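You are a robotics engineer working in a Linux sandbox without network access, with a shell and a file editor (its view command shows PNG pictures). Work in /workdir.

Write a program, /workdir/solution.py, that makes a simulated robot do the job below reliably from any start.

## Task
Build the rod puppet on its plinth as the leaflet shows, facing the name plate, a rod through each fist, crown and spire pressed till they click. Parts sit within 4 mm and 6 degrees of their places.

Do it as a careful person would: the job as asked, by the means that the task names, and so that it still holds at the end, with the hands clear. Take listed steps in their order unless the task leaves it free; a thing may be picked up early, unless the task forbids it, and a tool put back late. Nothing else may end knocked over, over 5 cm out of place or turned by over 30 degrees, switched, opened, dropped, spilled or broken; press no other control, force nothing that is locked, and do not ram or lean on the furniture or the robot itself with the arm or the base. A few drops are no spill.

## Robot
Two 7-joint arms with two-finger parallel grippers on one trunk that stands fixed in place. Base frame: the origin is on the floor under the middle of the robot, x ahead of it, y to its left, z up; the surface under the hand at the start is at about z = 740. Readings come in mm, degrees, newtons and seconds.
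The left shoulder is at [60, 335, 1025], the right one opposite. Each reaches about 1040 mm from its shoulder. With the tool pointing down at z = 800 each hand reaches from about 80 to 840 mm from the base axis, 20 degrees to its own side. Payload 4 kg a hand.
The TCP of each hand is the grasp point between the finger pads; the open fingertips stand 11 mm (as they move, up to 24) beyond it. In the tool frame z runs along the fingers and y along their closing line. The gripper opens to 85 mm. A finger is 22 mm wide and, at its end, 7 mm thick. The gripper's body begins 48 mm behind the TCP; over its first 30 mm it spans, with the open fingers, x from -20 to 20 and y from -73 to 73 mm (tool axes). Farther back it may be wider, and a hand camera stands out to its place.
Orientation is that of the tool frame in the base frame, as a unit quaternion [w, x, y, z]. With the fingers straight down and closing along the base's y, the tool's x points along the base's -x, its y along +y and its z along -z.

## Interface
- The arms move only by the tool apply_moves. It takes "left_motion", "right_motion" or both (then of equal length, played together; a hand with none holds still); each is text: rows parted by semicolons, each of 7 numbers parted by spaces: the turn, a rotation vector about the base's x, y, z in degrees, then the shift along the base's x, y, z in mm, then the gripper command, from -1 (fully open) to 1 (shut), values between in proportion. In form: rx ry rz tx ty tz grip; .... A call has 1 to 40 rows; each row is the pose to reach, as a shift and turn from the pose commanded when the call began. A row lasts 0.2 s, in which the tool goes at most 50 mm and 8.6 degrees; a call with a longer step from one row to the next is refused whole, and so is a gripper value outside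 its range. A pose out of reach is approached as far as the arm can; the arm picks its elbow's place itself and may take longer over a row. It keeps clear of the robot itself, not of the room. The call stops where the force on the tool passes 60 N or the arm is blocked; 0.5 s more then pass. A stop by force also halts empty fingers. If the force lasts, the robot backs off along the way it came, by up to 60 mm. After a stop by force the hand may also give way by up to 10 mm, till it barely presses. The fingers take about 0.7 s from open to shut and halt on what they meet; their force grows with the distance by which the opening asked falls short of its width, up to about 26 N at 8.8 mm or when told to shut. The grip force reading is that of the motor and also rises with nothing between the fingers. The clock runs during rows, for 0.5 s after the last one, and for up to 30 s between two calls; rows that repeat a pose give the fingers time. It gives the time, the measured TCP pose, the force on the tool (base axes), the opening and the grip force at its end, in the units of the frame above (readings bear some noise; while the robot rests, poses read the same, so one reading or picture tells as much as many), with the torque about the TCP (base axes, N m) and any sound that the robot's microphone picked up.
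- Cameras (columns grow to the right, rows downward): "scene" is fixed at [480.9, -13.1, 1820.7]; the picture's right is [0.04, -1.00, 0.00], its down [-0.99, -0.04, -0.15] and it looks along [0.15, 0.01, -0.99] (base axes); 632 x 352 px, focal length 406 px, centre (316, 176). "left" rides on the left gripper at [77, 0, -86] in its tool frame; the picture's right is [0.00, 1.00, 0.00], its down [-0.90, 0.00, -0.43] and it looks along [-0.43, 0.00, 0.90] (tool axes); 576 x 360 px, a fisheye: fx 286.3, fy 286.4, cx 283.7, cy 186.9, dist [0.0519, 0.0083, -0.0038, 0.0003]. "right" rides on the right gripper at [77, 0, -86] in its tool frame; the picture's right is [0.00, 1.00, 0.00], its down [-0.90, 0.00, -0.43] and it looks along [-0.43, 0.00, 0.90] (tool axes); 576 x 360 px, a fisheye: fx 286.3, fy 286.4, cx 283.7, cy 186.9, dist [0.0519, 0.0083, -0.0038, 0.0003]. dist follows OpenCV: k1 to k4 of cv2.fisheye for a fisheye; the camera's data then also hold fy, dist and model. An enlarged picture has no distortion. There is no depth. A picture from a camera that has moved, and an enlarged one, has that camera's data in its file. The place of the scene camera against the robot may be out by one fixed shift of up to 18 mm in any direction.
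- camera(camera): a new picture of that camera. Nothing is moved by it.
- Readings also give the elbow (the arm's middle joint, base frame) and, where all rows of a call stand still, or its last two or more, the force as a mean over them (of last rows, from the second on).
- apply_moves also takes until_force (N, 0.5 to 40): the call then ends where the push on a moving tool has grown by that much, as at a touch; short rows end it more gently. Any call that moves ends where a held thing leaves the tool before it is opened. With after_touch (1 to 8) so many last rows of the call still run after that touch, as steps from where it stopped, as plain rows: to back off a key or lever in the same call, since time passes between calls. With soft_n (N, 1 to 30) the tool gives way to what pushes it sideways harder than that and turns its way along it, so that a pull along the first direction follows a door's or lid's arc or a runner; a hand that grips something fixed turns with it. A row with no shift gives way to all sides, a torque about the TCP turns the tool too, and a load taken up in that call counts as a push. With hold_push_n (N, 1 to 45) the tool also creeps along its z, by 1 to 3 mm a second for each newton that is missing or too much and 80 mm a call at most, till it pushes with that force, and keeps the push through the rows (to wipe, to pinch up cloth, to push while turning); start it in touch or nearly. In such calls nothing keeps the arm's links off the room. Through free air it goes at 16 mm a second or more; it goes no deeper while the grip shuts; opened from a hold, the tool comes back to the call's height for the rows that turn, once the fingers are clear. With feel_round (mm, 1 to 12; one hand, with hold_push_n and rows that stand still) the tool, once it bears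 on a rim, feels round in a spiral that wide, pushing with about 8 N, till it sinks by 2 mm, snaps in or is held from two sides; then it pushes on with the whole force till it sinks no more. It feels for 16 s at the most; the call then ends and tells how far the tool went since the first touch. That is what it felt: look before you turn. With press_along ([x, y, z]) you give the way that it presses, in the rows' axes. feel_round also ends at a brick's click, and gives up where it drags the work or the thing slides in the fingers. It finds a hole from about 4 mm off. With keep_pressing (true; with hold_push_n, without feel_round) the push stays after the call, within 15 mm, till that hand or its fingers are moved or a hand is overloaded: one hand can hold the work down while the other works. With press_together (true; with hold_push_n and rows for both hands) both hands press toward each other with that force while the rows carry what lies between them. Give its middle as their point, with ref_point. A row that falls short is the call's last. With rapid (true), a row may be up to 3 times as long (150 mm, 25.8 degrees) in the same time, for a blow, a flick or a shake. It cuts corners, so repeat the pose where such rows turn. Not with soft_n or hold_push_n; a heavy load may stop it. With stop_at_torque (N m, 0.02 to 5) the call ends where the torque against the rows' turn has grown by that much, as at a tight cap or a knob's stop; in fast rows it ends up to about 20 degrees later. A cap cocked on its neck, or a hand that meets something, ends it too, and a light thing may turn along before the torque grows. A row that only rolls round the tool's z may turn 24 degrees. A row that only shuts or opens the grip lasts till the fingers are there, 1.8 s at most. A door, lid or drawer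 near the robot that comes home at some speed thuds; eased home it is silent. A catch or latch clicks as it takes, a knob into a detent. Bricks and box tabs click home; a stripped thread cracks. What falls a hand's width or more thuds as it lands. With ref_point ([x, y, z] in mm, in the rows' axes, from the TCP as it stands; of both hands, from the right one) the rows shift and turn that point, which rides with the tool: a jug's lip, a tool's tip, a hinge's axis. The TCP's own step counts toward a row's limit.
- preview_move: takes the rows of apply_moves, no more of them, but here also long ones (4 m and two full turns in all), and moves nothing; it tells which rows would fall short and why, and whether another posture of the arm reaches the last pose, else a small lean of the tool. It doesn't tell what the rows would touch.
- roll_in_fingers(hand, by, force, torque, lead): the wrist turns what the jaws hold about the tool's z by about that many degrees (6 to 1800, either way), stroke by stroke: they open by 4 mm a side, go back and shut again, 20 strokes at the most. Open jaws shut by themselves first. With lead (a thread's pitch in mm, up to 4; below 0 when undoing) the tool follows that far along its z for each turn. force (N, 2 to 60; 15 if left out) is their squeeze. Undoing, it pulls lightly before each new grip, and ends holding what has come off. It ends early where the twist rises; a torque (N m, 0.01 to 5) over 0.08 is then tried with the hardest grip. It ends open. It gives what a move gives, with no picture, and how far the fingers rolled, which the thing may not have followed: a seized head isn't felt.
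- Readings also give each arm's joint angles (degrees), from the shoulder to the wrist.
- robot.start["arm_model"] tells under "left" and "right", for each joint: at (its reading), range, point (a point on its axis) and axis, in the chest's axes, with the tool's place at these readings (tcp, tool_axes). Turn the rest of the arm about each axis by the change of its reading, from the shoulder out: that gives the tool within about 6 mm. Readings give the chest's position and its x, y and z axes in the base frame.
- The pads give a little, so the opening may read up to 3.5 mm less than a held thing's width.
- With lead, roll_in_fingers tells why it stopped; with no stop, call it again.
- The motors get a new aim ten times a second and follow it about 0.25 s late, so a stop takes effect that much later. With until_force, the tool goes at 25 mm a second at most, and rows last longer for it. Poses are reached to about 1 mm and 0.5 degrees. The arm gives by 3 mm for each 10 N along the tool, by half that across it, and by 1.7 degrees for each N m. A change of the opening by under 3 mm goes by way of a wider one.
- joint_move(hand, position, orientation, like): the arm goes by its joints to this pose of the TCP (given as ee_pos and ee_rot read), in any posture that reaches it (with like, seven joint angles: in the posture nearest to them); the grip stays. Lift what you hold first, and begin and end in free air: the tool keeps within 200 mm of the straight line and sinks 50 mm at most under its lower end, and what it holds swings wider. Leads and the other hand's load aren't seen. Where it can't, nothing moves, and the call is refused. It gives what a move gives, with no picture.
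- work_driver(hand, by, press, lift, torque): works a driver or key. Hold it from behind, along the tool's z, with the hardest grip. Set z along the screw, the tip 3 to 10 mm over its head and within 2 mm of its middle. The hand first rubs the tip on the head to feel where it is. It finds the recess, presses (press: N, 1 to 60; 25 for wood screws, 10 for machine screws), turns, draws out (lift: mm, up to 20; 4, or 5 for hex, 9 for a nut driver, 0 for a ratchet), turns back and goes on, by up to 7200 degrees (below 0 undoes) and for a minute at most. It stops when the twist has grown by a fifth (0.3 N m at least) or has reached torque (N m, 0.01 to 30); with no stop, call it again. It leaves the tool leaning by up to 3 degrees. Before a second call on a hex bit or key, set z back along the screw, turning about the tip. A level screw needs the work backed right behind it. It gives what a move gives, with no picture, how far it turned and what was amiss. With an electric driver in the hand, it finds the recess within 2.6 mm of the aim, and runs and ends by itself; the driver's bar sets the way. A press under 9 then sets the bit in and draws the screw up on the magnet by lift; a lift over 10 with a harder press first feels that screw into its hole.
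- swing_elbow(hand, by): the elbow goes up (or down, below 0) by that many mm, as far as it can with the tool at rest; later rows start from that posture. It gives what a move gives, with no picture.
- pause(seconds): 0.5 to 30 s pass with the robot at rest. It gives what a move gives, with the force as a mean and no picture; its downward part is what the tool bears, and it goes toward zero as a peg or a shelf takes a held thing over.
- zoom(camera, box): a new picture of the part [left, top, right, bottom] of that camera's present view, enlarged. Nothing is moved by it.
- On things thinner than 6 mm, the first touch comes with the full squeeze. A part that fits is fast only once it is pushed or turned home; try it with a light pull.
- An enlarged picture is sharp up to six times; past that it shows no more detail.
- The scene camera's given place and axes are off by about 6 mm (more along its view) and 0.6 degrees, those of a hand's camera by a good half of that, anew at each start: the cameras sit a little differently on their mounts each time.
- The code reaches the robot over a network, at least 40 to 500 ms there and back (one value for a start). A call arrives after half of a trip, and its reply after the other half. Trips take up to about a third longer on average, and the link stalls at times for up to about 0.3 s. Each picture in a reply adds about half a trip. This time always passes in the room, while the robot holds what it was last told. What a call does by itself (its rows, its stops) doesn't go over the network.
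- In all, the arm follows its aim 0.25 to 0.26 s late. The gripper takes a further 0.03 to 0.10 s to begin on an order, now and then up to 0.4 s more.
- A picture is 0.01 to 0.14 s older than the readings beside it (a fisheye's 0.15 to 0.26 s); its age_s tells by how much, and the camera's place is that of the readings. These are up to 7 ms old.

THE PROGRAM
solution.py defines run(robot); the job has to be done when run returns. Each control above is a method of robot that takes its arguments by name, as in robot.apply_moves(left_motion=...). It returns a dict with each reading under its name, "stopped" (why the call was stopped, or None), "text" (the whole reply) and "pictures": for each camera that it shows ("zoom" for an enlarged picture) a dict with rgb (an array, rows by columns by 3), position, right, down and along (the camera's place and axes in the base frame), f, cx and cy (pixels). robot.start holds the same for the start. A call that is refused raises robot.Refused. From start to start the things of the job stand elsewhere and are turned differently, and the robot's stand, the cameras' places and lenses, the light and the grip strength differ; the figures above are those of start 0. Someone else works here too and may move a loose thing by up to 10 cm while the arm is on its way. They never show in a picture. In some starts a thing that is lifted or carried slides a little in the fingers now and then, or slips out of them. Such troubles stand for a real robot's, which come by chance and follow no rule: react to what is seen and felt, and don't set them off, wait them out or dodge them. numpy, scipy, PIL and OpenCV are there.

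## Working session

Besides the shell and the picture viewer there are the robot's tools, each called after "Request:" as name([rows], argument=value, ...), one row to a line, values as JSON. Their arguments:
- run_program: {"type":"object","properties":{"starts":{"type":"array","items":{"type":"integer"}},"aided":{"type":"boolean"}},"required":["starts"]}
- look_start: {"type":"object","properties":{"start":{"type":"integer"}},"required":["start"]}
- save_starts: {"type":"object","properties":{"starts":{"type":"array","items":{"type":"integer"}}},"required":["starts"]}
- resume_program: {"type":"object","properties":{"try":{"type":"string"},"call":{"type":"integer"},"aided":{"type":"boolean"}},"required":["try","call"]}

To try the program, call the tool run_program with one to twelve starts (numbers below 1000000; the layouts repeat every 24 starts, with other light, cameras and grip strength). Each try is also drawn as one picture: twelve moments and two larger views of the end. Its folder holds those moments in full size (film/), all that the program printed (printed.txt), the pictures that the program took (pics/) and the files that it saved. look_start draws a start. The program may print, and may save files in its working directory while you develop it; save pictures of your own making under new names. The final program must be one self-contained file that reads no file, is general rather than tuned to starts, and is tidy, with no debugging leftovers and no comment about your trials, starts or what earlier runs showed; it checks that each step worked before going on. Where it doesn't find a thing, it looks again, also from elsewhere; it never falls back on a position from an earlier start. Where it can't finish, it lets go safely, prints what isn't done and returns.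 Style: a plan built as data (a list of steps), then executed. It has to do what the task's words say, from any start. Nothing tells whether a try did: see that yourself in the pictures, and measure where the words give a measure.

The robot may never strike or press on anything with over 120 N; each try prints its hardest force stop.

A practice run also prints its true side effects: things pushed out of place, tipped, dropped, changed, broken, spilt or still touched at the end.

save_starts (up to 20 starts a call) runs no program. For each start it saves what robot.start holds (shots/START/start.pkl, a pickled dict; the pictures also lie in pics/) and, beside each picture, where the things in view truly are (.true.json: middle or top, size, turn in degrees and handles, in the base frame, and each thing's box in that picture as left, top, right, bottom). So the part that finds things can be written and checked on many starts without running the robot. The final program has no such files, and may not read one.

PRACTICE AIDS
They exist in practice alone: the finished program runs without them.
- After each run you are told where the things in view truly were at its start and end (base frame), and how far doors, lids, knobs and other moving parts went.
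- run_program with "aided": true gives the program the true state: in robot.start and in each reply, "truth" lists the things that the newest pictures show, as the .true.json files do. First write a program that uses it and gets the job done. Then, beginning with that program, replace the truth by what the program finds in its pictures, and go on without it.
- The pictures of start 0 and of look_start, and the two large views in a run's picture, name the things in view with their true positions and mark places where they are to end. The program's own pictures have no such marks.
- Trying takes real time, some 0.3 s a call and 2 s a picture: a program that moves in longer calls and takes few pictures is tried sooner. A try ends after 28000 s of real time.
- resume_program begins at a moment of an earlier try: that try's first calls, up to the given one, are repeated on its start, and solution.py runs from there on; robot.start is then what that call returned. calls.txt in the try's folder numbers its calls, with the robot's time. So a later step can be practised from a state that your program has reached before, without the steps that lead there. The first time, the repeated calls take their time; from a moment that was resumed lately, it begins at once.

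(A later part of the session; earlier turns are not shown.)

```bash
cd /workdir; ls; wc -l src/*.py; cat dev/dev.json; cat dev/build.sh; ls dev; ls runs | tail -20
```

```text
__pycache__
dev
pics
runs
shots
solution.py
src
start0
    21 src/00_head.py
    85 src/10_geom.py
   170 src/20_shapes.py
   103 src/25_models.py
    76 src/30_kin.py
   364 src/40_vision.py
   188 src/45_search.py
    79 src/50_room.py
   298 src/55_hand.py
   254 src/60_scene.py
   177 src/65_grasps.py
    58 src/90_plan.py
   628 src/95_work.py
  2501 total
{"survey_only":1}
#!/bin/bash
# usage: dev/build.sh [tail.py ...]
cd /workdir; cat src/*.py "$@" > solution.py; python3 -m py_compile solution.py && wc -l solution.py
all.py
arms.py
base.py
build.sh
c1.py
c2.py
c3.py
collect_base.py
collect_survey.py
colour_feat.pkl
colour_rows.pkl
colour_views.pkl
common.py
dev.json
ed.py
exp1.py
exp1r.py
fake.py
found_15.pkl
found_17.pkl
found_19.pkl
g.py
hist.py
kin_test.py
lib.py
log.sh
m0.png
m1.png
m1.py
m2.png
m2.py
m3.png
mont.py
ortho.py
par.sh
real.py
rect.py
refine.py
replay.py
show_parts.py
showpart.py
smoke.py
survey_poses.pkl
sv.py
sve.py
t.png
t.py
t1.py
t10.py
t11.py
t12.py
t13.py
t14.py
t15.py
t16.py
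t17.py
t18.py
t19.py
t2.png
t2.py
t20.py
t21.py
t22.py
t23.py
t24.py
t25.py
t26.py
t27.py
t28.py
t29.py
t3.py
t4.py
t5.py
t6.py
t7.py
t8.py
t9.py
t_12.png
t_15.png
t_17.png
t_19.png
tail.py
tile.py
v.py
021_start27
021_start29
021_start33
021_start41
021_start44
022_start33
023_start48
023_start52
023_start54
023_start55
023_start58
023_start60
023_start61
024_start62
024_start63
024_start64
024_start66
024_start67
024_start69
024_start70
```

```bash
cd /workdir; cat src/90_plan.py; cat src/95_work.py | head -420
```

```text
# -------------------------------------------------------------------------------------------- plan

@dataclass
class Step:
    """One part and its seat in the puppet's frame.  'through' names what it has to enter on its way
    down, each with the height above the seat at which they meet."""
    name: str
    shape: Shape
    position: tuple
    through: dict
    yaw: float = 0.0
    tenon: bool = False
    clicks: bool = False

    @property
    def seat(self):
        return pose(self.position, rot(Z * self.yaw))

    @property
    def rise(self):
        return max(self.through.values())

    @property
    def mate(self):
        """The name of what the part rests in."""
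        return list(self.through)[-1]

    @property
    def touch(self):
        """The force that counts as a touch on the way in."""
        return 2.5 if self.tenon else 4.0

    @property
    def tip(self):
        """The point of the part that goes in first."""
        return -Z * self.rise * self.tenon


PLAN = [
    Step("centre rod", CENTRE_ROD, (0, 0, -25), {"plinth": 25}),
    Step("skirt", SKIRT, (0, 0, 0), {"centre rod": 199}),
    Step("belt", BELT, (0, 0, 95), {"centre rod": 104}),
    Step("torso", TORSO, (0, 0, 109), {"centre rod": 90}),
    Step("wing", WING, (0, 30, 148.8), {"torso": 14}, tenon=True),
    Step("collar", COLLAR, (0, 0, 169), {"centre rod": 30}),
    Step("left upper arm", UPPER_ARM, (28, 0, 162.2), {"torso": 14}, tenon=True),
    Step("right upper arm", UPPER_ARM, (-28, 0, 162.2), {"torso": 14}, yaw=180, tenon=True),
    Step("left forearm", FOREARM, (72, 0, 132.2), {"left upper arm": 14}, tenon=True),
    Step("right forearm", FOREARM, (-72, 0, 132.2), {"right upper arm": 14}, tenon=True),
    Step("left hand rod", HAND_ROD, (72, -50, -22), {"left forearm": 165.7, "plinth": 22}),
    Step("right hand rod", HAND_ROD, (-72, -50, -22), {"right forearm": 165.7, "plinth": 22}),
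    Step("head", HEAD, (0, 0, 180), {"centre rod": 19}),
    Step("crown", CROWN, (0, 0, 236), {"head": 10}, clicks=True),
    Step("spire", SPIRE, (0, 0, 266), {"crown": 9}, clicks=True),
]
STEPS = {step.name: step for step in PLAN}
SEATS = {"plinth": np.eye(4), **{step.name: step.seat for step in PLAN}}

# -------------------------------------------------------------------------------------------- work

HOVER, CLOSE, NEAR, ENTRY = 38.0, 12.0, 5.0, 6.0
MOST_HANDOVERS, ATTEMPTS = 3, 7
TOUCH, CLICK_FORCES = 4.0, (12, 20, 30)
WELL = (2.2, 3.5)
SIGHTLINES = heading(np.arange(-120, 121, 20)[:, None], [-15, -30, -45, -60]).reshape(-1, 3)
GLANCES = (0, -27, 27)
MEETING_SPOTS = [(540, 0, 1060), (520, 110, 1000), (520, -110, 1000), (560, 0, 1150)]
TRAY_MOVES = np.array(list(itertools.product((0, -25, -50, -75, -100, -125, 25), (0, -30, 30, -60, 60), (0, -14, 14, -28, 28))))
TAPS = [(0, 0, 0), (0, 0, 0), (1.4, 0, 0), (-1.4, 0, 0), (0, 1.4, 0), (0, -1.4, 0)]


def in_hand(hand, scale=1.0):
    """How far a load may sit otherwise in the fingers than it is thought to."""
    arm = hand.load.centre - hand.tool[:3, 3]
    return scale * spread([2.5, 1.2, 2.5], np.array([4, 5, 4]) * min(1, 60 / (norm(arm) + 1)), hand.tool[:3, :3], arm)


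def leverage(tools):
    """What it costs that these grasps lie off a tenon's axis, where a push on it tilts it."""
    return norm(place(tools, 14 * Z)[:, :2], axis=-1) / 10


def offset(shape, T, seat):
    """How far a part at this pose is from a seat, in mm and degrees."""
    turn = angle(T[:3, 2], seat[:3, 2]) if shape.round else gap(T, seat)[1]
    return norm(place(T, shape.centre) - place(seat, shape.centre)), turn


@dataclass
class Offer:
    """The grasps by which a hand can take a part; for each its ways there, their costs and the cost of going on."""
    hand: Hand
    part: Body
    tools: np.ndarray
    widths: np.ndarray
    ways: np.ndarray
    costs: np.ndarray
    onward: np.ndarray

    @property
    def totals(self):
        return self.costs + self.onward[:, None]


class Builder:
    """Carries out the steps of the plan."""

    def __init__(self, robot):
        self.robot = robot
        self.scene = Scene(robot, [Body(step.name, step.shape) for step in PLAN])
        self.hands, self.plinth = self.scene.hands, self.scene.plinth
        self.bodies = {body.name: body for body in self.scene.things}
        self.rng = np.random.default_rng(0)
        self.doubts, self.tray_homes, self.clicked = 0, {}, set()

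    def seat(self, step):
        return self.plinth.pose @ step.seat

    def others(self, *bodies):
        return [b for b in self.scene.known if b not in bodies]

    def varied(self, costs):
        """The costs, shaken the more the oftener the present step has gone wrong."""
        return costs + min(self.doubts, 3) * self.rng.random(np.shape(costs))

    # Choosing hands and grasps

    def placings(self, step, hand, tools, widths):
        """The ways to fit a part by these grasps, and their costs."""
        ways, costs = place_ways(hand, step.shape, self.seat(step), step.rise + HOVER, tools, widths,
                                 self.others(self.bodies[step.name]))
        return ways, costs + step.tenon * leverage(tools)[:, None]

    def takings(self, step, hand, handovers):
        """The best grasps by which a hand could fit a part, or pass it on for so many more handovers:
        tool poses, openings and costs."""
        tools, widths, costs = grasps(step.shape)
        if not handovers:
            costs = costs + self.placings(step, hand, tools, widths)[1].min(1)
        turns = spins(step.shape)[::3]
        rows = shortlist(tools, costs, 60 // min(len(turns), 4), 2.2 if handovers else 1)
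        tools, widths, costs = tools[rows], widths[rows], costs[rows]
        if handovers:
            costs = costs + passing_costs(tools, widths, *self.takings(step, hand.other, handovers - 1))
        rows = np.repeat(np.flatnonzero(np.isfinite(costs)), len(turns))
        return np.tile(turns, (len(rows) // len(turns), 1, 1)) @ tools[rows], widths[rows], costs[rows]

    def lift(self, step, part):
        """How far a part has to be raised to come free."""
        return max(LIFT, step.rise + HOVER) if norm((part.pose - self.seat(step))[:2, 3]) < 10 else LIFT

    def pickings(self, step):
        """The offer of a hand and a part with which a step goes best."""
        parts, offers = [p for p in self.scene.loose if p.shape is step.shape], []
        if not parts:
            raise Lost(f"the {step.name} wasn't found")
        for part, hand in itertools.product(parts, self.hands):
            tools, widths, own = grasps_for(part)
            ways, costs = pick_ways(hand, part, self.lift(step, part), tools, widths, self.scene.known)
            costs += self.varied(own)[:, None]
            if len(rows := shortlist(tools, costs.min(1), 500, 0.4)):
                onward = self.placings(step, hand, tools[rows], widths[rows])[1].min(1)
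                offers.append(Offer(hand, part, tools[rows], widths[rows], ways[rows], costs[rows], onward))
        for handovers, hand in itertools.product(range(MOST_HANDOVERS), self.hands):
            best = min([offer.totals.min() for offer in offers], default=0)
            least = (handovers + 1) * (HANDOVER_COST + 3) + 4 * handovers
            hopeful = [offer for offer in offers if offer.hand is hand and offer.costs.min() + least < best]
            takings = hopeful and self.takings(step, hand.other, handovers)
            for offer in hopeful:
                rows = shortlist(offer.tools, offer.costs.min(1), 30)
                passing = passing_costs(offer.tools[rows], offer.widths[rows], *takings)
                offer.onward[rows] = np.minimum(offer.onward[rows], passing)
        if not any(np.isfinite(offer.totals).any() for offer in offers):
            raise NoWay(f"no hand can pick up the {step.name}")
        return min(offers, key=lambda offer: offer.totals.min())

    # The second hand as an eye

    @staticmethod
    def best_way(hand, ways, costs):
        """The number of the way that a hand would take, and its spheres along it."""
        for best, _, spheres in hand.choices(ways, costs, 2.0):
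            return best, spheres
        raise NoWay(f"the {hand.side} hand finds no clear way")

    def watch(self, hand, sights, spheres, rival=None):
        """Puts a hand clear of the other's spheres along its way, where its camera has a good view of
        some bodies, each given with a point that matters.  It looks across the view of a rival eye,
        or else across its own present one."""
        focus = np.mean([point for _, point in sights], 0)
        busy = spheres.reshape(-1, 4) + [0, 0, 0, 45]
        solids = self.others(hand.other.load, *(body for body, _ in sights))
        now, patches = hand.camera.pose, []
        for body, point in sights:
            points, normals = place(body.pose, body.shape.surface[0][:1500]), body.shape.surface[1][:1500]
            near = np.argsort(norm(points - point, axis=1))[:300:5]
            patches.append((points[near], normals[near] @ body.pose[:3, :3].T))

        def blindness(eye):
            sameness = abs(unit(focus - eye) @ unit(focus - (now[:3, 3] if rival is None else rival)))
            if rival is None and sameness > 0.85:
                return np.inf
            cost = (7 if rival is None else 3) * sameness
            for points, normals in patches:
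                facing = np.sum(normals * unit(eye - points), 1) > 0.2
                cost += 6 * np.mean(np.r_[hidden((points + 3 * normals)[facing], eye, solids, spheres[0]), 1])
            return cost + abs(angle(eye - focus, Z) - 60) / 25 + max(norm(focus - eye), 300) / 250

        poses = hand.viewpoints(focus, SIGHTLINES, [250, 330, 430], GLANCES).reshape(-1, 12 * len(GLANCES), 4, 4)
        poses = poses[hand.reaches(poses.reshape(-1, 1, 4, 4)).reshape(len(poses), -1).any(1)]
        costs = self.varied([blindness(eye) for eye in (poses[:, 0] @ hand.camera.mount)[:, :3, 3]])
        poses, costs = poses.reshape(-1, 4, 4), np.add.outer(costs, np.tile(np.abs(GLANCES) / 50, 12)).ravel()
        if (angle(focus - now[:3, 3], now[:3, :3] @ rot(X * 14) @ Z) < 25 and apart(hand.spheres(), busy) > 0
                and not self.doubts):
            poses, costs = np.concatenate([poses, hand.tool[None]]), np.r_[costs, blindness(now[:3, 3]) - 1.5]
        hand.open()
        try:
            self.scene.go(hand, poses[:, None], costs, 15, busy)
        except NoWay:
            self.scene.park(hand, busy)

    # Taking hold

    def grip(self, hand, part, grasp, width):
        """From a little way back, closes the fingers on a part."""
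        way, missed = backed(part.pose @ grasp, [40, 20, 8, 0]), Trouble if part is hand.other.load else Lost
        if finger_room(way[None], width + FINGER_PLAY, self.others(part))[0] < 0:
            raise Trouble(f"the fingers have no room at the {part.name}")
        hand.slide(way[0], width + FINGER_PLAY, step=12, settle=3)
        hand.slide(way[2], step=4, settle=0, until_force=5)
        hand.slide(shifted(way[3], (hand.aim - hand.tool)[:3, 3]), step=2, until_force=5)
        if gap(hand.tool, way[3])[0] > 3:
            hand.slide(way[0], step=8)
            raise missed(f"the fingers met something on their way to the {part.name}")
        hand.slide(opening=0)
        if not max(width - 5, EMPTY) < hand.width < width + 3:
            hand.slide(opening=max(width, hand.width) + FINGER_PLAY, settle=3)
            hand.slide(way[0], step=8)
            raise missed(f"the fingers didn't close on the {part.name}")
        hand.load, hand.hold, hand.clicked = part, inv(hand.tool) @ part.pose, False

    def approach(self, hand, thing, ways, widths, costs):
        """Goes the cheapest of the ways to a thing and looks at it from close by.  Gives the grasp and its width."""
        ways, widths, costs = ways.reshape(-1, 3, 4, 4), np.repeat(widths, costs.size // len(widths)), costs.ravel()
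        hand.open()
        best, spheres = self.best_way(hand, ways, costs)
        site = ways[best, 1, :3, 3]
        self.watch(hand.other, [(thing, site)], spheres, (ways[best, 0] @ hand.camera.mount)[:3, 3])
        near = [b for b in self.scene.loose if norm((b.centre - site)[:2]) < 230]
        if near and not self.doubts:
            for body in self.scene.missed(self.scene.pictures(extent(*near)), near):
                raise Lost(f"the {body.name} isn't where it was")
        best = self.scene.go(hand, ways, costs)
        grasp, views = inv(thing.pose) @ ways[best, 1], self.scene.pictures(extent(thing, margin=12))
        if (self.scene.locate({thing: spread([2.5, 2.5, 1.5], [2, 2, 3])}, views)[thing].match < SEEN_WELL
                or self.scene.missed(views, [thing])):
            thing.pose = None
            raise Lost(f"the {thing.name} isn't where it was")
        return grasp, widths[best]

    def pick(self, step):
        """Picks up a part for the step, and tells which hand has it."""
        try:
            offer = self.pickings(step)
        except NoWay:
            self.make_room(step)
            offer = self.pickings(step)
        hand, part = offer.hand, self.bodies[step.name]
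        part.pose, offer.part.pose = offer.part.pose, part.pose
        lift = self.lift(step, part)
        self.grip(hand, part, *self.approach(hand, part, offer.ways, offer.widths, offer.totals))
        hand.slide(shifted(hand.aim, lift * Z), step=6)
        return hand

    # Sliding a tray

    def make_room(self, step):
        """Slides a tray as little as will let a hand get at a part that stands on it or lies by it."""
        offers = []
        for part, tray in itertools.product(self.scene.loose, self.scene.trays):
            if part.shape is not step.shape or tray.pose is None or tray.distance(part.centre) > 70:
                continue
            tools, widths, own = grasps_for(part)
            room = finger_room(backed(part.pose @ tools, [0]), widths, [])
            rows = shortlist(tools, np.where((room > 1) | step.shape.round, own, np.inf), 90)
            tools, widths = tools[rows], widths[rows]
            onward = {hand: own[rows] + np.minimum(self.placings(step, hand, tools, widths)[1].min(1), 2 * HANDOVER_COST)
                      for hand in self.hands}
            cargo = [tray, *self.scene.riders(tray)]
            for x, y, turn in TRAY_MOVES[1:]:
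                move, cost = shifted(turned(np.eye(4), Z * turn, tray.centre), [x, y, 0]), math.hypot(x, y) / 25 + abs(turn) / 14
                if cost + 4 < min((offer[0] for offer in offers), default=np.inf) and self.slides_freely(cargo, move):
                    after = {b: Body(b.name, b.shape, move @ b.pose) if b in cargo else b for b in self.scene.known}
                    cost += self.varied(min(np.min(pick_ways(hand, after[part], LIFT, tools, widths, list(after.values()))[1]
                                                   .min(1) + onward[hand]) for hand in self.hands))
                    offers += [(cost, tray, move @ tray.pose)] * bool(np.isfinite(cost))
        for _, tray, target in sorted(offers, key=lambda offer: offer[0])[:6]:
            with contextlib.suppress(NoWay):
                self.tray_homes.setdefault(tray, tray.pose)
                return self.slide_tray(tray, target)
        raise Lost(f"no hand can get at the {step.name}")

    def slides_freely(self, cargo, move):
        """Whether a tray and what it carries stay on the table and come no nearer than 8 mm to anything."""
        points, tray = np.vstack([place(body.pose, body.shape.cloud[::2]) for body in cargo]), cargo[0].pose
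        way = place(between(tray, move @ tray, [0, 0.25, 0.5, 0.75, 1]) @ inv(tray), points)
        free = clearance(way, self.others(*cargo), 8.0, False)
        return free[1:].min() >= free[0] and Evidence([], [], self.scene.table).overhang(way[-1]).max() < 0

    def slide_tray(self, tray, target):
        """Slides a tray by one of its posts to this pose."""
        cargo, (tools, widths, own) = [tray, *self.scene.riders(tray)], grasps(tray.shape)
        there, back = (np.stack([backed(T, [BACK_OFF])[:, 0], T, U], 1) for T, U in itertools.permutations([tray.pose @ tools, target @ tools]))
        costs = {hand: self.varied(own) + way_costs(hand, there, [0], [0, 8, 20, 40, BACK_OFF], widths, self.others(tray))
                 + way_costs(hand, back, [0], [0, 8, 20, 40, BACK_OFF], widths, self.others(*cargo)) for hand in self.hands}
        hand = min(costs, key=lambda h: costs[h].min())
        seats = {body: inv(tray.pose) @ body.pose for body in cargo[1:]}
        self.grip(hand, tray, *self.approach(hand, tray, there, widths, costs[hand]))
        hand.carry(shifted(target, Z * (tray.pose[2, 3] - target[2, 3] + 0.5)), step=3, until_force=15)
        hand.let_go()
        for body, seat in seats.items():
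            body.pose = tray.pose @ seat
        evidence = Evidence(self.scene.pictures(extent(*cargo, margin=25)), self.others(*cargo), self.scene.table)
        found = evidence.polish(tray, evidence.weigh(tray, [tray.pose], standing(tray.shape), 1.5), standing(tray.shape), 1.5)
        if found.quality < FOUND:
            raise Lost(f"the {tray.name} can't be made out")
        for body, seat in {**seats, tray: np.eye(4)}.items():
            body.pose = on_table(found.pose) @ seat

    def put_trays_back(self):
        for tray, home in self.tray_homes.items():
            if tray.pose is not None and np.any(np.greater(gap(tray.pose, home), (28, 16))):
                if self.slides_freely([tray, *self.scene.riders(tray)], home @ inv(tray.pose)):
                    self.slide_tray(tray, home)

    # Changing grasps

    def relay(self, step, hand):
        """Passes the load from hand to hand till it is held in a grasp that serves; tells which hand has it."""
        for _ in range(MOST_HANDOVERS + 1):
            direct = self.placings(step, hand, inv(hand.hold)[None], [hand.width])[1].min()
            if direct < 16 + 3 * self.doubts:
                break
            for handovers in range(MOST_HANDOVERS):
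                tools, widths, costs = self.takings(step, hand.other, handovers)
                costs = self.varied(costs + sharing_costs(inv(hand.hold), hand.width, tools, widths, 3))
                rows = np.argsort(costs)[:min(10, np.sum(costs + HANDOVER_COST < direct))]
                if len(rows) or np.isfinite(direct):
                    break
            else:
                raise Stuck(f"neither hand can fit the {step.name} as it is held")
            if not len(rows):
                break
            hand = self.hand_over(hand, tools[rows], widths[rows], costs[rows])
        return hand

    def hand_over(self, giver, tools, widths, costs):
        """Passes the load to the other hand, which takes it by one of these grasps."""
        taker, part = giver.other, giver.load
        pointings = heading(-giver.chain.outward * np.array([[20], [45], [70], [95]]), [10, -15, -40, -65]).reshape(-1, 1, 3)
        turns = axes_from(pointings, np.cross(pointings, Z)) @ rot(Z * np.arange(0, 360, 30.0)[:, None])
        gives = backed(pose(np.reshape(MEETING_SPOTS, (-1, 1, 3)), turns.reshape(-1, 3, 3)).reshape(-1, 4, 4), [0, BACK_OFF])
        effort = giver.efforts(gives)[0].min(1)
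        gives = gives[np.argsort(effort)[:300]]
        takes = backed(gives[:, :1] @ giver.hold @ tools, [BACK_OFF, 0])
        totals = np.array([taker.efforts(ways)[0].min(1) for ways in takes]) + costs
        totals[clearance(moved(takes[:, :, 0], gripper(85)), self.others(part)) < 15] = np.inf
        busy = self.best_way(giver, gives, totals.min(1))[1].reshape(-1, 4) + [0, 0, 0, 35]
        taker.open()
        if apart(taker.spheres(), busy) < 0:
            self.scene.park(taker, busy)
        meeting = giver.go(gives, totals.min(1), 25)
        best = taker.go(takes[meeting, :, :1], totals[meeting], 3)
        views = self.scene.pictures(extent(part, margin=22))
        self.scene.seek_load(giver, views)
        if self.scene.locate({part: in_hand(giver)}, views)[part].match < SEEN_WELL:
            raise Trouble(f"the {part.name} can't be made out in the fingers")
        if np.isinf(sharing_costs(inv(giver.hold), giver.width, tools[[best]], widths[[best]], 1)[0]):
            raise Trouble(f"the {part.name} has slid in the fingers")
        self.grip(taker, part, tools[best], widths[best])
        giver.let_go()
        return taker

    def set_down(self, hand):
        """Lays the load on a free spot of the table."""
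        part, shape = hand.load, hand.load.shape
        spots = SPOTS[::5, ::5].reshape(-1, 3) + Z * (TABLE_Z + 10)
        spots = spots[Evidence([], [], self.scene.table).overhang(spots) < -shape.radius - 40]
        spots = spots[clearance(spots[:, None], self.others(part), 200.0, False) > shape.radius + 25]
        if not len(spots):
            raise NoWay(f"there is no room to lay the {part.name} down")
        turns = rot(Z * self.rng.uniform(0, 360, (1500, 1))) @ np.tile(rests(shape), (5, 1, 1))
        places = spots[self.rng.integers(len(spots), size=len(turns))] - turns @ shape.centre
        drops = self.rng.choice([0, 0, 10, 25], len(turns))
        places[:, 2] = TABLE_Z + drops - (turns[:, 2] @ shape.cloud.T).min(1)
        at = pose(places, turns) @ inv(hand.hold)
        ways = np.stack([shifted(at, 45 * Z), at, backed(at, [BACK_OFF])[:, 0]], 1)
        costs = way_costs(hand, ways, [0, 20], [0, 20, BACK_OFF], np.full(len(ways), hand.width), self.others(part))
        self.scene.park(hand.other, hand.spheres())
        best = hand.go(ways, costs + drops / 2)
        hand.slide(shifted(ways[best, 1], 12 * Z), step=4, until_force=TOUCH)
        hand.slide(shifted(hand.aim, -20 * Z), step=1, until_force=TOUCH)
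        hand.let_go()

    # Fitting a part

    def rest(self, step):
        """The step's seat on what carries it, as that stands now."""
        carrier = self.bodies[step.mate] if step.tenon else self.plinth
        return carrier.pose @ inv(SEATS[carrier.name]) @ step.seat

    def anchor(self, body, scale=1.0):
        """Takes a built part to rest on its seat, and tells how far its play may have taken it from there."""
        if body is self.plinth:
            return spread([1.5, 1.5, 0.5], [0.1, 0.1, 0.5]) * scale
        step = STEPS[body.name]
        aside, above = norm(step.position[:2]), step.position[2]
        body.pose = pose(self.rest(step)[:3, 3], body.pose[:3, :3])
        return spread([0.6 + above / 150 + aside / 60] * 2 + [0.5 + aside / 80], scale * np.array([1.5, 1.5, 4]),
                      arm=body.centre - body.pose[:3, 3])

    def entry(self, step, mate):
        """The pose at which the part's tip just meets its mate as that stands now."""
        met = mate.pose @ inv(SEATS[mate.name]) @ shifted(step.seat, step.through[mate.name] * Z)
        spun = self.bodies[step.name].pose if step.shape.round else self.seat(step)
        return met if step.tenon else pose(met[:3, 3], rot(swing(spun[:3, 2], Z)) @ spun[:3, :3])

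    def goal(self, step, mate):
        """The pose at which the part sits in its mate, with the mate drawn straight as far as it is loose."""
        T, seat = self.entry(step, mate) @ pose(-step.through[mate.name] * Z), self.seat(step)
        if step.tenon:
            return turned(T, Z * rotvec(seat[:3, :3] @ T[:3, :3].T)[2], mate.pose[:3, 3])
        return T if step.clicks else shifted(T, (seat - T)[:3, 3] * [1, 1, 0])

    def sight(self, step, hand, mate, scale, earlier=()):
        """Measures the load against its mate.  Gives the views and the doubt that is left, in mm."""
        part, gate = hand.load, place(self.entry(step, mate), step.tip)
        views = [*earlier, *self.scene.pictures(extent(part, mate, self.plinth),
                                                np.vstack([box_round(p, 32, 70) for p in (gate, place(part.pose, step.tip))]))]
        if scale >= 1:
            self.scene.seek_load(hand, views)
        fits = self.scene.locate({part: in_hand(hand, scale), **{b: self.anchor(b, scale) for b in (mate, self.plinth)}}, views)
        for body in (part, mate):
            if fits[body].match < SEEN_WELL and fits[body].length > 30:
                raise (Trouble if body is part else Lost)(f"the {body.name} can't be made out")
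        errors = fits[part].errors_at(place(part.pose, step.tip)) - fits[mate].errors_at(gate)
        return views, norm(errors[:2], 2)

    def line_up(self, step, hand, mate, twice):
        """Brings the load's tip close over the place where it enters the mate."""
        for scale, height in ((1, CLOSE), (0.6, NEAR), (0.4, NEAR), (0.4, NEAR)):
            views, doubt = self.sight(step, hand, mate, scale)
            wanted = self.entry(step, mate) @ pose(height * Z)
            miss, turn = place(wanted, step.tip) - place(hand.load.pose, step.tip), gap(wanted, hand.load.pose)[1]
            if norm(miss[:2]) < 2 + doubt and abs(miss[2]) < 15 and turn < 2.5:
                break
            if turn > 6 and np.isinf(self.placings(step, hand, inv(hand.hold)[None], [hand.width])[1].min()):
                raise Trouble(f"the {step.name} has turned in the fingers")
            hand.carry(wanted, step=3, until_force=step.touch)
            views = ()
        for again in (twice, False):
            if again or doubt > (0.27 if step.tenon else 0.45):
                sights = [(body, place(self.entry(step, mate), step.tip)) for body in (hand.load, mate)]
                with contextlib.suppress(NoWay):
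                    self.watch(hand.other, sights, hand.spheres(loaded=False)[None])
                views, doubt = self.sight(step, hand, mate, 0.7, views)
                doubt *= 0.7
        hand.carry(self.entry(step, mate) @ pose(NEAR * Z), step=2, until_force=step.touch)

    def lower(self, hand, target, step, idle, slack, force):
        """Lowers the load to a pose, giving way to what pushes it aside.  Tells whether it came within
        the slack of it, and by how much it gave way."""
        give = np.zeros(3)
        for _ in range(6):
            stopped = hand.carry(shifted(target, give), step=step, until_force=force)["stopped"]
            if not stopped or hand.load.pose[2, 3] - target[2, 3] < slack:
                return True, give
```

```bash
cd /workdir; sed -n 420,640p src/95_work.py; cat dev/tail.py
```

```text
                return True, give
            hand.rest()
            side = (hand.force - idle) * [1, 1, 0]
            if norm(side) < 2.2 or norm(give) > 4:
                break
            give = give + unit(side) * np.clip(0.2 * norm(side), 0.6, 1.5)
            hand.slide(shifted(hand.aim, 0.5 * Z + unit(side) * 0.6), step=1)
            step = min(step, 2)
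        return False, give

    def enter(self, step, hand, mate):
        """Gets the load's tip into the mate; gives the force on the free hand and how far it was led aside."""
        for attempt, tap in enumerate(np.array(TAPS)):
            self.line_up(step, hand, mate, attempt == 1)
            entry = shifted(self.entry(step, mate), tap)
            hand.carry(entry @ pose(2 * Z), step=1, until_force=step.touch)
            hand.rest()
            idle, depth = hand.force, 4 if step.clicks else ENTRY
            done, give = self.lower(hand, entry @ pose(-depth * Z), 0.55, idle, 1.3, step.touch)
            if done:
                return idle, tap + give
            hand.carry(entry @ pose(NEAR * Z), step=2)
        raise Trouble(f"the {step.name} doesn't go into the {mate.name}")

    def press(self, step, hand, goal):
        """Presses the load home till it clicks."""
        for force in CLICK_FORCES:
            if not hand.clicked:
                hand.carry(shifted(goal, -(3 + 0.8 * force) * Z), step=0.9, until_force=force)
                hand.slide(pose(hand.tool[:3, 3] + 2 * Z, hand.aim[:3, :3]), step=2)
        if hand.clicked:
            self.clicked.add(step.name)

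    def settle(self, step, hand, goal, idle):
        """Takes the load the last of its way; where it sticks, looks, sets it straight and pushes harder."""
        if step.clicks:
            return self.press(step, hand, goal)
        for force in (step.touch, 5, 8):
            self.lower(hand, shifted(goal, -4 * Z), 0.7, idle, 5.5, force)
            if (hand.load.pose - goal)[2, 3] > 1.5:
                self.sight(step, hand, self.bodies[step.mate], 1)
                goal = self.goal(step, self.bodies[step.mate])
            if (rise := (hand.load.pose - goal)[2, 3]) <= 1.5:
                return
            hand.carry(shifted(goal, rise * Z), step=1, until_force=force)
        if rise > 12:
            raise Trouble(f"the {step.name} sticks above its seat")

    def insert(self, step, hand):
        """Lowers the load from over its seat, through all its mates, until it rests."""
        heights = [rise + CLOSE for rise in step.through.values()][1:] + [0]
        for name, height in zip(step.through, heights):
            mate = self.bodies[name]
            idle, give = self.enter(step, hand, mate)
            goal = shifted(self.goal(step, mate), give * (name == "plinth" or step.tenon or step.clicks))
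            if (hand.load.pose - goal)[2, 3] > height + 12:
                goal = shifted(goal, self.lower(hand, shifted(goal, (height or 7) * Z), 4, idle, 5, step.touch)[1])
        self.settle(step, hand, goal, idle)

    def fit_part(self, step, hand):
        """Carries the load to the puppet, fits it and lets go."""
        part = hand.load
        ways, costs = (v[0] for v in self.placings(step, hand, inv(hand.hold)[None], [hand.width]))
        best, spheres = self.best_way(hand, ways, costs := self.varied(costs))
        there = Body(part.name, part.shape, ways[best, 0] @ hand.hold)
        sights = [(there, place(there.pose, step.tip))]
        sights += [(self.bodies[name], place(self.seat(step), step.tip + rise * Z)) for name, rise in step.through.items()]
        self.watch(hand.other, sights, spheres[:, :len(hand.spheres(loaded=False))], (ways[best, 0] @ hand.camera.mount)[:3, 3])
        top = ways[self.scene.go(hand, ways, costs), 0, 2, 3]
        try:
            self.insert(step, hand)
        except Trouble:
            if hand.load:
                hand.slide(shifted(hand.aim, Z * max(top - hand.aim[2, 3], 0)), step=5, until_force=10)
            else:
                hand.let_go(20)
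            raise
        hand.let_go()

    # Checking

    def placed(self, step):
        """Whether a part for the step stands in its mate; if so, it becomes the step's part."""
        part = self.bodies[step.name]
        for found in self.scene.loose:
            if found.shape is step.shape and np.all(np.less(offset(step.shape, found.pose, self.seat(step)), (12, 25))):
                part.pose, found.pose = found.pose, part.pose
                return True
        return False

    def sits(self, step, height=4.0, turn=6.0):
        """Whether a part that stands in its mate is far enough down and turned rightly."""
        T = self.bodies[step.name].pose
        return ((T - self.rest(step))[2, 3] < height
                and (step.shape.round or abs(rotvec(T[:3, :3] @ self.seat(step)[:3, :3].T)[2]) < turn))

    def home(self, step, *limits):
        return self.sits(step, *limits) and (step.name in self.clicked or not step.clicks)

    def check(self, step):
        """Looks whether the part that was let go stands in its mate."""
        part, mate = self.bodies[step.name], self.bodies[next(iter(step.through))]
        views = self.scene.pictures(extent(part, mate, self.plinth), extent(part, margin=20))
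        spreads = {part: spread([1.5, 1.5, 2], 2.5), **{body: self.anchor(body) for body in (mate, self.plinth)}}
        if (self.scene.locate(spreads, views)[part].match < SEEN_WELL
                or np.any(np.greater(offset(step.shape, part.pose, self.seat(step)), (12, 25)))):
            part.pose = None
            raise Lost(f"the {step.name} doesn't stand in its place")

    def adjust(self, step):
        """Takes hold of a part where it stands, turns it straight and pushes it home."""
        part, (tools, widths, own) = self.bodies[step.name], grasps(step.shape)
        offers = {hand: pick_ways(hand, part, 0, tools, widths, self.scene.known) for hand in self.hands}
        own = self.varied(own + step.tenon * leverage(tools))[:, None]
        hand = min(offers, key=lambda h: np.min(offers[h][1] + own))
        ways, costs = offers[hand]
        grasp, width = self.approach(hand, part, ways, widths, costs + own)
        if self.home(step, *WELL):
            return
        self.grip(hand, part, grasp, width)
        try:
            hand.rest()
            idle, T = hand.force, part.pose
            turn = 0 if step.shape.round else rotvec(self.seat(step)[:3, :3] @ T[:3, :3].T)[2]
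            hand.carry(T := turned(T, Z * turn, T[:3, 3]), step=1, until_force=6)
            self.settle(step, hand, shifted(T, Z * min((self.rest(step) - T)[2, 3], 0)), idle)
        finally:
            hand.let_go()
        self.check(step)

    def inspect(self):
        """Measures the whole puppet from all the sides that the hands can get to."""
        views, built = [], self.scene.built
        for azimuth, elevation in ((-55, -25), (-5, -35)):
            for hand in self.hands:
                views += self.scene.visit(hand, place(self.plinth.pose, 150 * Z), azimuth, elevation, extent(*built),
                                          extent(self.plinth, *built), distance=330)
        self.scene.locate({self.plinth: self.anchor(self.plinth), **{body: spread([1.5, 1.5, 0.7], [1.5, 1.5, 3]) for body in built}}, views)

    # Going through the plan

    def attempt(self, step):
        if not self.placed(step) or self.doubts == 3 and not self.sits(step):
            hand = next((h for h in self.hands if h.load), None) or self.pick(step)
            self.fit_part(step, self.relay(step, hand))
            self.check(step)
        for _ in range(2):
            if not self.home(step, *WELL):
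                with contextlib.suppress(NoWay):
                    self.adjust(step)
        if not self.sits(step) or not self.home(step) and self.doubts < 2:
            raise Trouble(f"the {step.name} isn't home")

    def carry_out(self, step):
        """Does one step; after a trouble it looks again and tries another way."""
        lost, stuck = self.scene.unseen.pose is not None, False
        for self.doubts in range(ATTEMPTS):
            try:
                for hand in self.hands:
                    if hand.load and (stuck or self.doubts == 4):
                        self.set_down(hand)
                        lost = True
                    hand.open()
                if lost:
                    self.scene.survey([(step.shape, step.seat)])
                lost = stuck = False
                self.attempt(step)
                break
            except (Trouble, self.robot.Refused) as trouble:
                print(f"{step.name}: {trouble}")
                lost, stuck = lost or isinstance(trouble, Lost), isinstance(trouble, Stuck)
        else:
            raise Trouble(f"the {step.name} couldn't be fitted")
        self.scene.built.append(self.bodies[step.name])
        self.doubts = 0
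        with contextlib.suppress(Trouble, self.robot.Refused):
            self.put_trays_back()

    def finish(self):
        """Sets right what later steps have disturbed, and gives the names of the parts that are still off."""
        self.inspect()
        for step in PLAN:
            if not self.sits(step, 3, 4.5):
                with contextlib.suppress(Trouble, self.robot.Refused):
                    self.adjust(step)
        return [step.name for step in PLAN if self.bodies[step.name].pose is None or not self.home(step)]

    def stand_clear(self):
        """Lays down what is still held, puts the trays back and takes both hands away."""
        for hand in sorted(self.hands, key=lambda h: h.load is None):
            with contextlib.suppress(Trouble, self.robot.Refused):
                if hand.load:
                    self.set_down(hand)
                self.put_trays_back()
            with contextlib.suppress(Trouble, self.robot.Refused):
                self.scene.park(hand)


def run(robot):
    builder = Builder(robot)
    try:
        for step in PLAN:
            builder.carry_out(step)
        off = builder.finish()
        print("Not within tolerance: " + ", ".join(off) if off else "The puppet is built.")
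    except (Trouble, robot.Refused) as trouble:
        left = [step.name for step in PLAN[len(builder.scene.built):]] or ["the last check"]
        print(f"Stopped, as {trouble}.  Not done:", ", ".join(left))
    builder.stand_clear()

# ---------------------------------------------------------------- development tail (not in the final program)
import pickle, time, os, json, resource, traceback
np.set_printoptions(suppress=True, linewidth=200, precision=2)
TRUE_NAMES = {'puppet plinth': PLINTH, 'centre rod': CENTRE_ROD, 'carved skirt': SKIRT, 'carved belt': BELT, 'painted torso': TORSO, 'gilt back wing': WING, 'gilt collar': COLLAR, 'white-faced head': HEAD, 'upper arm': UPPER_ARM, 'forearm': FOREARM, 'hand rod': HAND_ROD, 'gilt crown': CROWN, 'crown spire': SPIRE}
class Spy:
    def __init__(s, robot):
        s._r = robot; s.start = robot.start; s.Refused = robot.Refused; s.log = open('log.txt', 'w'); s.n = 0; s.t = 0; s.last_truth = None; s.t0 = time.time()
    def note(s, *a):
        print('   #', *a, file=s.log, flush=True)
    def __getattr__(s, name):
        f = getattr(s._r, name)
        def g(**k):
            d = {a: (v if not a.endswith('motion') else f"{v.count(';')+1}r " + ' '.join(f'{float(x):.1f}' for x in v.split(';')[-1].split())) if a not in ('position', 'like', 'orientation') else np.round(v, 0 if a != 'orientation' else 2).tolist() for a, v in k.items()}
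            try: r = f(**k)
            except s.Refused as e:
                s.n += 1
                print('REFUSED', name, *d.values(), e, file=s.log, flush=True); raise
            s.n += 1; s.t = r.get('time_s', s.t)
            side = k.get('hand') or next((a[:-7] for a in k if a.endswith('motion')), None)
            out = {a[len(side) + 1:]: r[a] for a in r if side and a in (side + '_ee_pos', side + '_force', side + '_width')}
            if name == 'pause': out = {a: r[a] for a in ('left_force', 'right_force')}
            if name == 'joint_move': out['dq'] = round(abs(np.array(r[side + '_joint angles']) - k['like']).max())
            extra = {a: r[a] for a in r if not a.startswith(('left_', 'right_', 'chest')) and 'joints allow' not in a and a not in ('text', 'pictures', 'time_s', 'truth') and r[a]}
            print(s.n, f'{s.t:.0f}s', name, (side or '')[:1].upper() if name == 'apply_moves' else '', *d.values(), '->', *out.values(), extra or '', file=s.log, flush=True)
            if any(w in r['text'] for w in ('click', 'thud', 'crack')) and not extra: s.note('TEXT', r['text'][-300:])
            if r.get('truth'):
                t = r['truth']; s.last_truth = t['things'] if isinstance(t, dict) else t
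            return r
        return g
def pack(v, **extra):
    p = dict(v.lens); p['rgb'] = cv2.imencode('.png', v.rgb)[1]
    return dict(picture=p, camera=v.camera.hand.side, screens=v.screens.astype('f4'), correction=v.camera.correction, **extra)
def against_truth(robot, b):
    near = [x for x in robot.last_truth or [] if TRUE_NAMES.get(x['name']) is b.shape]
    if not near or b.pose is None: return ''
    x = min(near, key=lambda x: norm(b.centre - x['centre']))
    yaw = '' if b.shape.round else f" yaw{wrap(np.degrees(np.arctan2(b.pose[1, 0], b.pose[0, 0])) - x['yaw']):+.0f}"
    return f"E={np.round(b.centre - x['centre'], 1)}{yaw} tilt {angle(b.pose[:3, 2], Z):.0f}/{x['tilt']}"
def instrument(robot):
    os.makedirs('looks', exist_ok=True); count = [0]
    locate = Scene.locate
    def spy_locate(scene, spreads, views):
        before = {b.name: b.pose for b in scene.known}
        out = locate(scene, spreads, views); count[0] += 1
        pickle.dump(dict(views=[pack(v) for v in views], before=before, spreads={b.name: r for b, r in spreads.items()}, tools={h.side: h.tool for h in scene.hands}, loads={h.side: h.load and h.load.name for h in scene.hands}, after={b.name: b.pose for b in spreads}, truth=robot.last_truth), open(f'looks/{count[0]:03}.pkl', 'wb'))
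        for b, f in out.items():
            if b.name != 'plinth' or f.match < .7 or norm(b.centre - place(before[b.name], b.shape.centre)) > 1:
                robot.note(f"look {count[0]}: {b.name} m={f.match:.2f} L={f.length:.0f} d={np.round(b.centre - place(before[b.name], b.shape.centre), 1)} r={np.round(rotvec(b.pose[:3, :3] @ before[b.name][:3, :3].T), 1)}", against_truth(robot, b))
        return out
    Scene.locate = spy_locate
    missed = Scene.missed
    def spy_missed(scene, views, bodies):
        out = missed(scene, views, bodies)
        if out:
            count[0] += 1
            pickle.dump(dict(views=[pack(v) for v in views], before={b.name: b.pose for b in scene.known}, truth=robot.last_truth), open(f'looks/{count[0]:03}.pkl', 'wb'))
            robot.note(f'look {count[0]}: MISSED', [(b.name, against_truth(robot, b)) for b in out])
        return out
    Scene.missed = spy_missed
    pictures = Scene._pictures; visits = []
    def visit(*a):
        V = pictures(*a); visits.append([pack(v) for v in V]); return V
    Scene._pictures = staticmethod(visit)
    survey = Scene.survey
    def spy_survey(scene, *a, **k):
        visits.clear()
        try: return survey(scene, *a, **k)
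        finally:
            pickle.dump(dict(visits=visits, truth=robot.last_truth, after={b.name: b.pose for b in scene.things}), open(f'visits{scene.surveys if scene.surveys > 1 else ""}.pkl', 'wb')); visits.clear()
            robot.note('surveyed; missing:', [b.name for b in scene.things if b.pose is None])
            pickle.dump(dict(poses={b.name: b.pose for b in scene.things}, table=scene.table), open(f'scene{scene.surveys}.pkl', 'wb'))
    Scene.survey = spy_survey
    seek = Scene.seek_load
    def spy_seek(scene, hand, views):
        T = hand.load.pose; seek(scene, hand, views)
        if hand.load.pose is not T: robot.note('SLID', np.round(hand.load.centre - place(T, hand.load.shape.centre), 1), round(gap(T, hand.load.pose)[1]), 'deg')
    Scene.seek_load = spy_seek
    def traced(cls, name):
        plain = getattr(cls, name)
        def g(self, *a, **k):
            c = time.process_time(); robot.note('>', name, *[getattr(x, 'side', None) or x.name for x in a if hasattr(x, 'side') or hasattr(x, 'name')])
            try: out = plain(self, *a, **k)
            except Exception as e:
                if not getattr(e, 'noted', 0): robot.note('!!', name, type(e).__name__, e); e.noted = 1
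                raise
            finally:
                if time.process_time() - c > 4: robot.note('<', name, f'cpu {time.process_time() - c:.0f}')
            if name == 'sight': robot.note(f'doubt {out[1]:.2f}')
            return out
        setattr(cls, name, g)
    for name in ('pickings', 'watch', 'grip', 'hand_over', 'set_down', 'sight', 'enter', 'press', 'fit_part', 'check', 'inspect', 'adjust', 'settle', 'make_room', 'slide_tray'):
        if hasattr(Builder, name): traced(Builder, name)
    grip = Builder.grip
    def spy_grip(self, hand, part, grasp, width, *a, **k):
        robot.note(f'grasp at {grasp[:3, 3].round(0)} z={grasp[:3, 2]} y={grasp[:3, 1]} w={width:.1f}; world z={(part.pose @ grasp)[:3, 2]}')
        return grip(self, hand, part, grasp, width, *a, **k)
    Builder.grip = spy_grip
    carry_out = Builder.carry_out
    def spy_carry_out(self, step):
        sc = self.scene
        state = dict(n=robot.n, start={k: robot.start[k] for k in robot.start if k != 'truth'}, poses={b.name: b.pose for b in sc.things + [sc.unseen]}, built=[b.name for b in sc.built], table=sc.table, surveys=sc.surveys, tray_homes={t.name: T for t, T in self.tray_homes.items()}, clicked=set(self.clicked),
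                     hands=[dict(aim=h.aim, opening=h.opening, correction=h.camera.correction, colour_table=h.camera.colour_table, extra=getattr(h, 'dev_state', None)) for h in sc.hands])
        pickle.dump(state, open(f'state_{PLAN.index(step):02}.pkl', 'wb'))
        robot.note(f'===== {PLAN.index(step)} {step.name}  call {robot.n} sim {robot.t:.0f} real {time.time() - robot.t0:.0f} cpu {time.process_time():.0f} mem {resource.getrusage(0).ru_maxrss // 1024}')
        if PLAN.index(step) >= DEV.get('stop', 99): raise Trouble('dev stop')
        if DEV.get('survey_only'):
            sc.survey([(step.shape, step.seat)]); raise SystemError('surveyed')
        return carry_out(self, step)
    Builder.carry_out = spy_carry_out
DEV = json.load(open('/workdir/dev/dev.json')) if os.path.exists('/workdir/dev/dev.json') else {}
ATTEMPTS = DEV.get('attempts', ATTEMPTS)
_plain_run = run
def run(robot):
    resumed = robot.start.get('time_s', 0) > 0
    robot = Spy(robot); instrument(robot)
    try:
        if resumed:
            state = pickle.load(open(DEV['state'], 'rb')); now = robot.start; robot.start = state['start']; robot.n = state['n']
            init = Builder.__init__
            def restored(self, r):
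                init(self, r); sc = self.scene
                for b in sc.things + [sc.unseen]: b.pose = state['poses'][b.name]
                sc.built = [self.bodies[n] for n in state['built']]; sc.table = state['table']; sc.surveys = state['surveys']; self.clicked = state.get('clicked', set()); self.tray_homes = {self.bodies[n]: T for n, T in state.get('tray_homes', {}).items()}
                for h, d in zip(sc.hands, state['hands']):
                    h.aim, h.opening, h.camera.correction, h.camera.colour_table = d['aim'], d['opening'], d['correction'], d['colour_table']
                sc.hands[0].rest()
            Builder.__init__ = restored
            inner = Builder.carry_out
            Builder.carry_out = lambda self, step: None if step.name in state['built'] and self.bodies[step.name] in self.scene.built else inner(self, step)
        _plain_run(robot)
    except Exception:
        robot.note(traceback.format_exc()); print(traceback.format_exc()[-600:] if 'surveyed' not in traceback.format_exc() else 'surveyed')
    robot.note(f'===== end call {robot.n} sim {robot.t:.0f} real {time.time() - robot.t0:.0f} cpu {time.process_time():.0f} mem {resource.getrusage(0).ru_maxrss // 1024}')
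```

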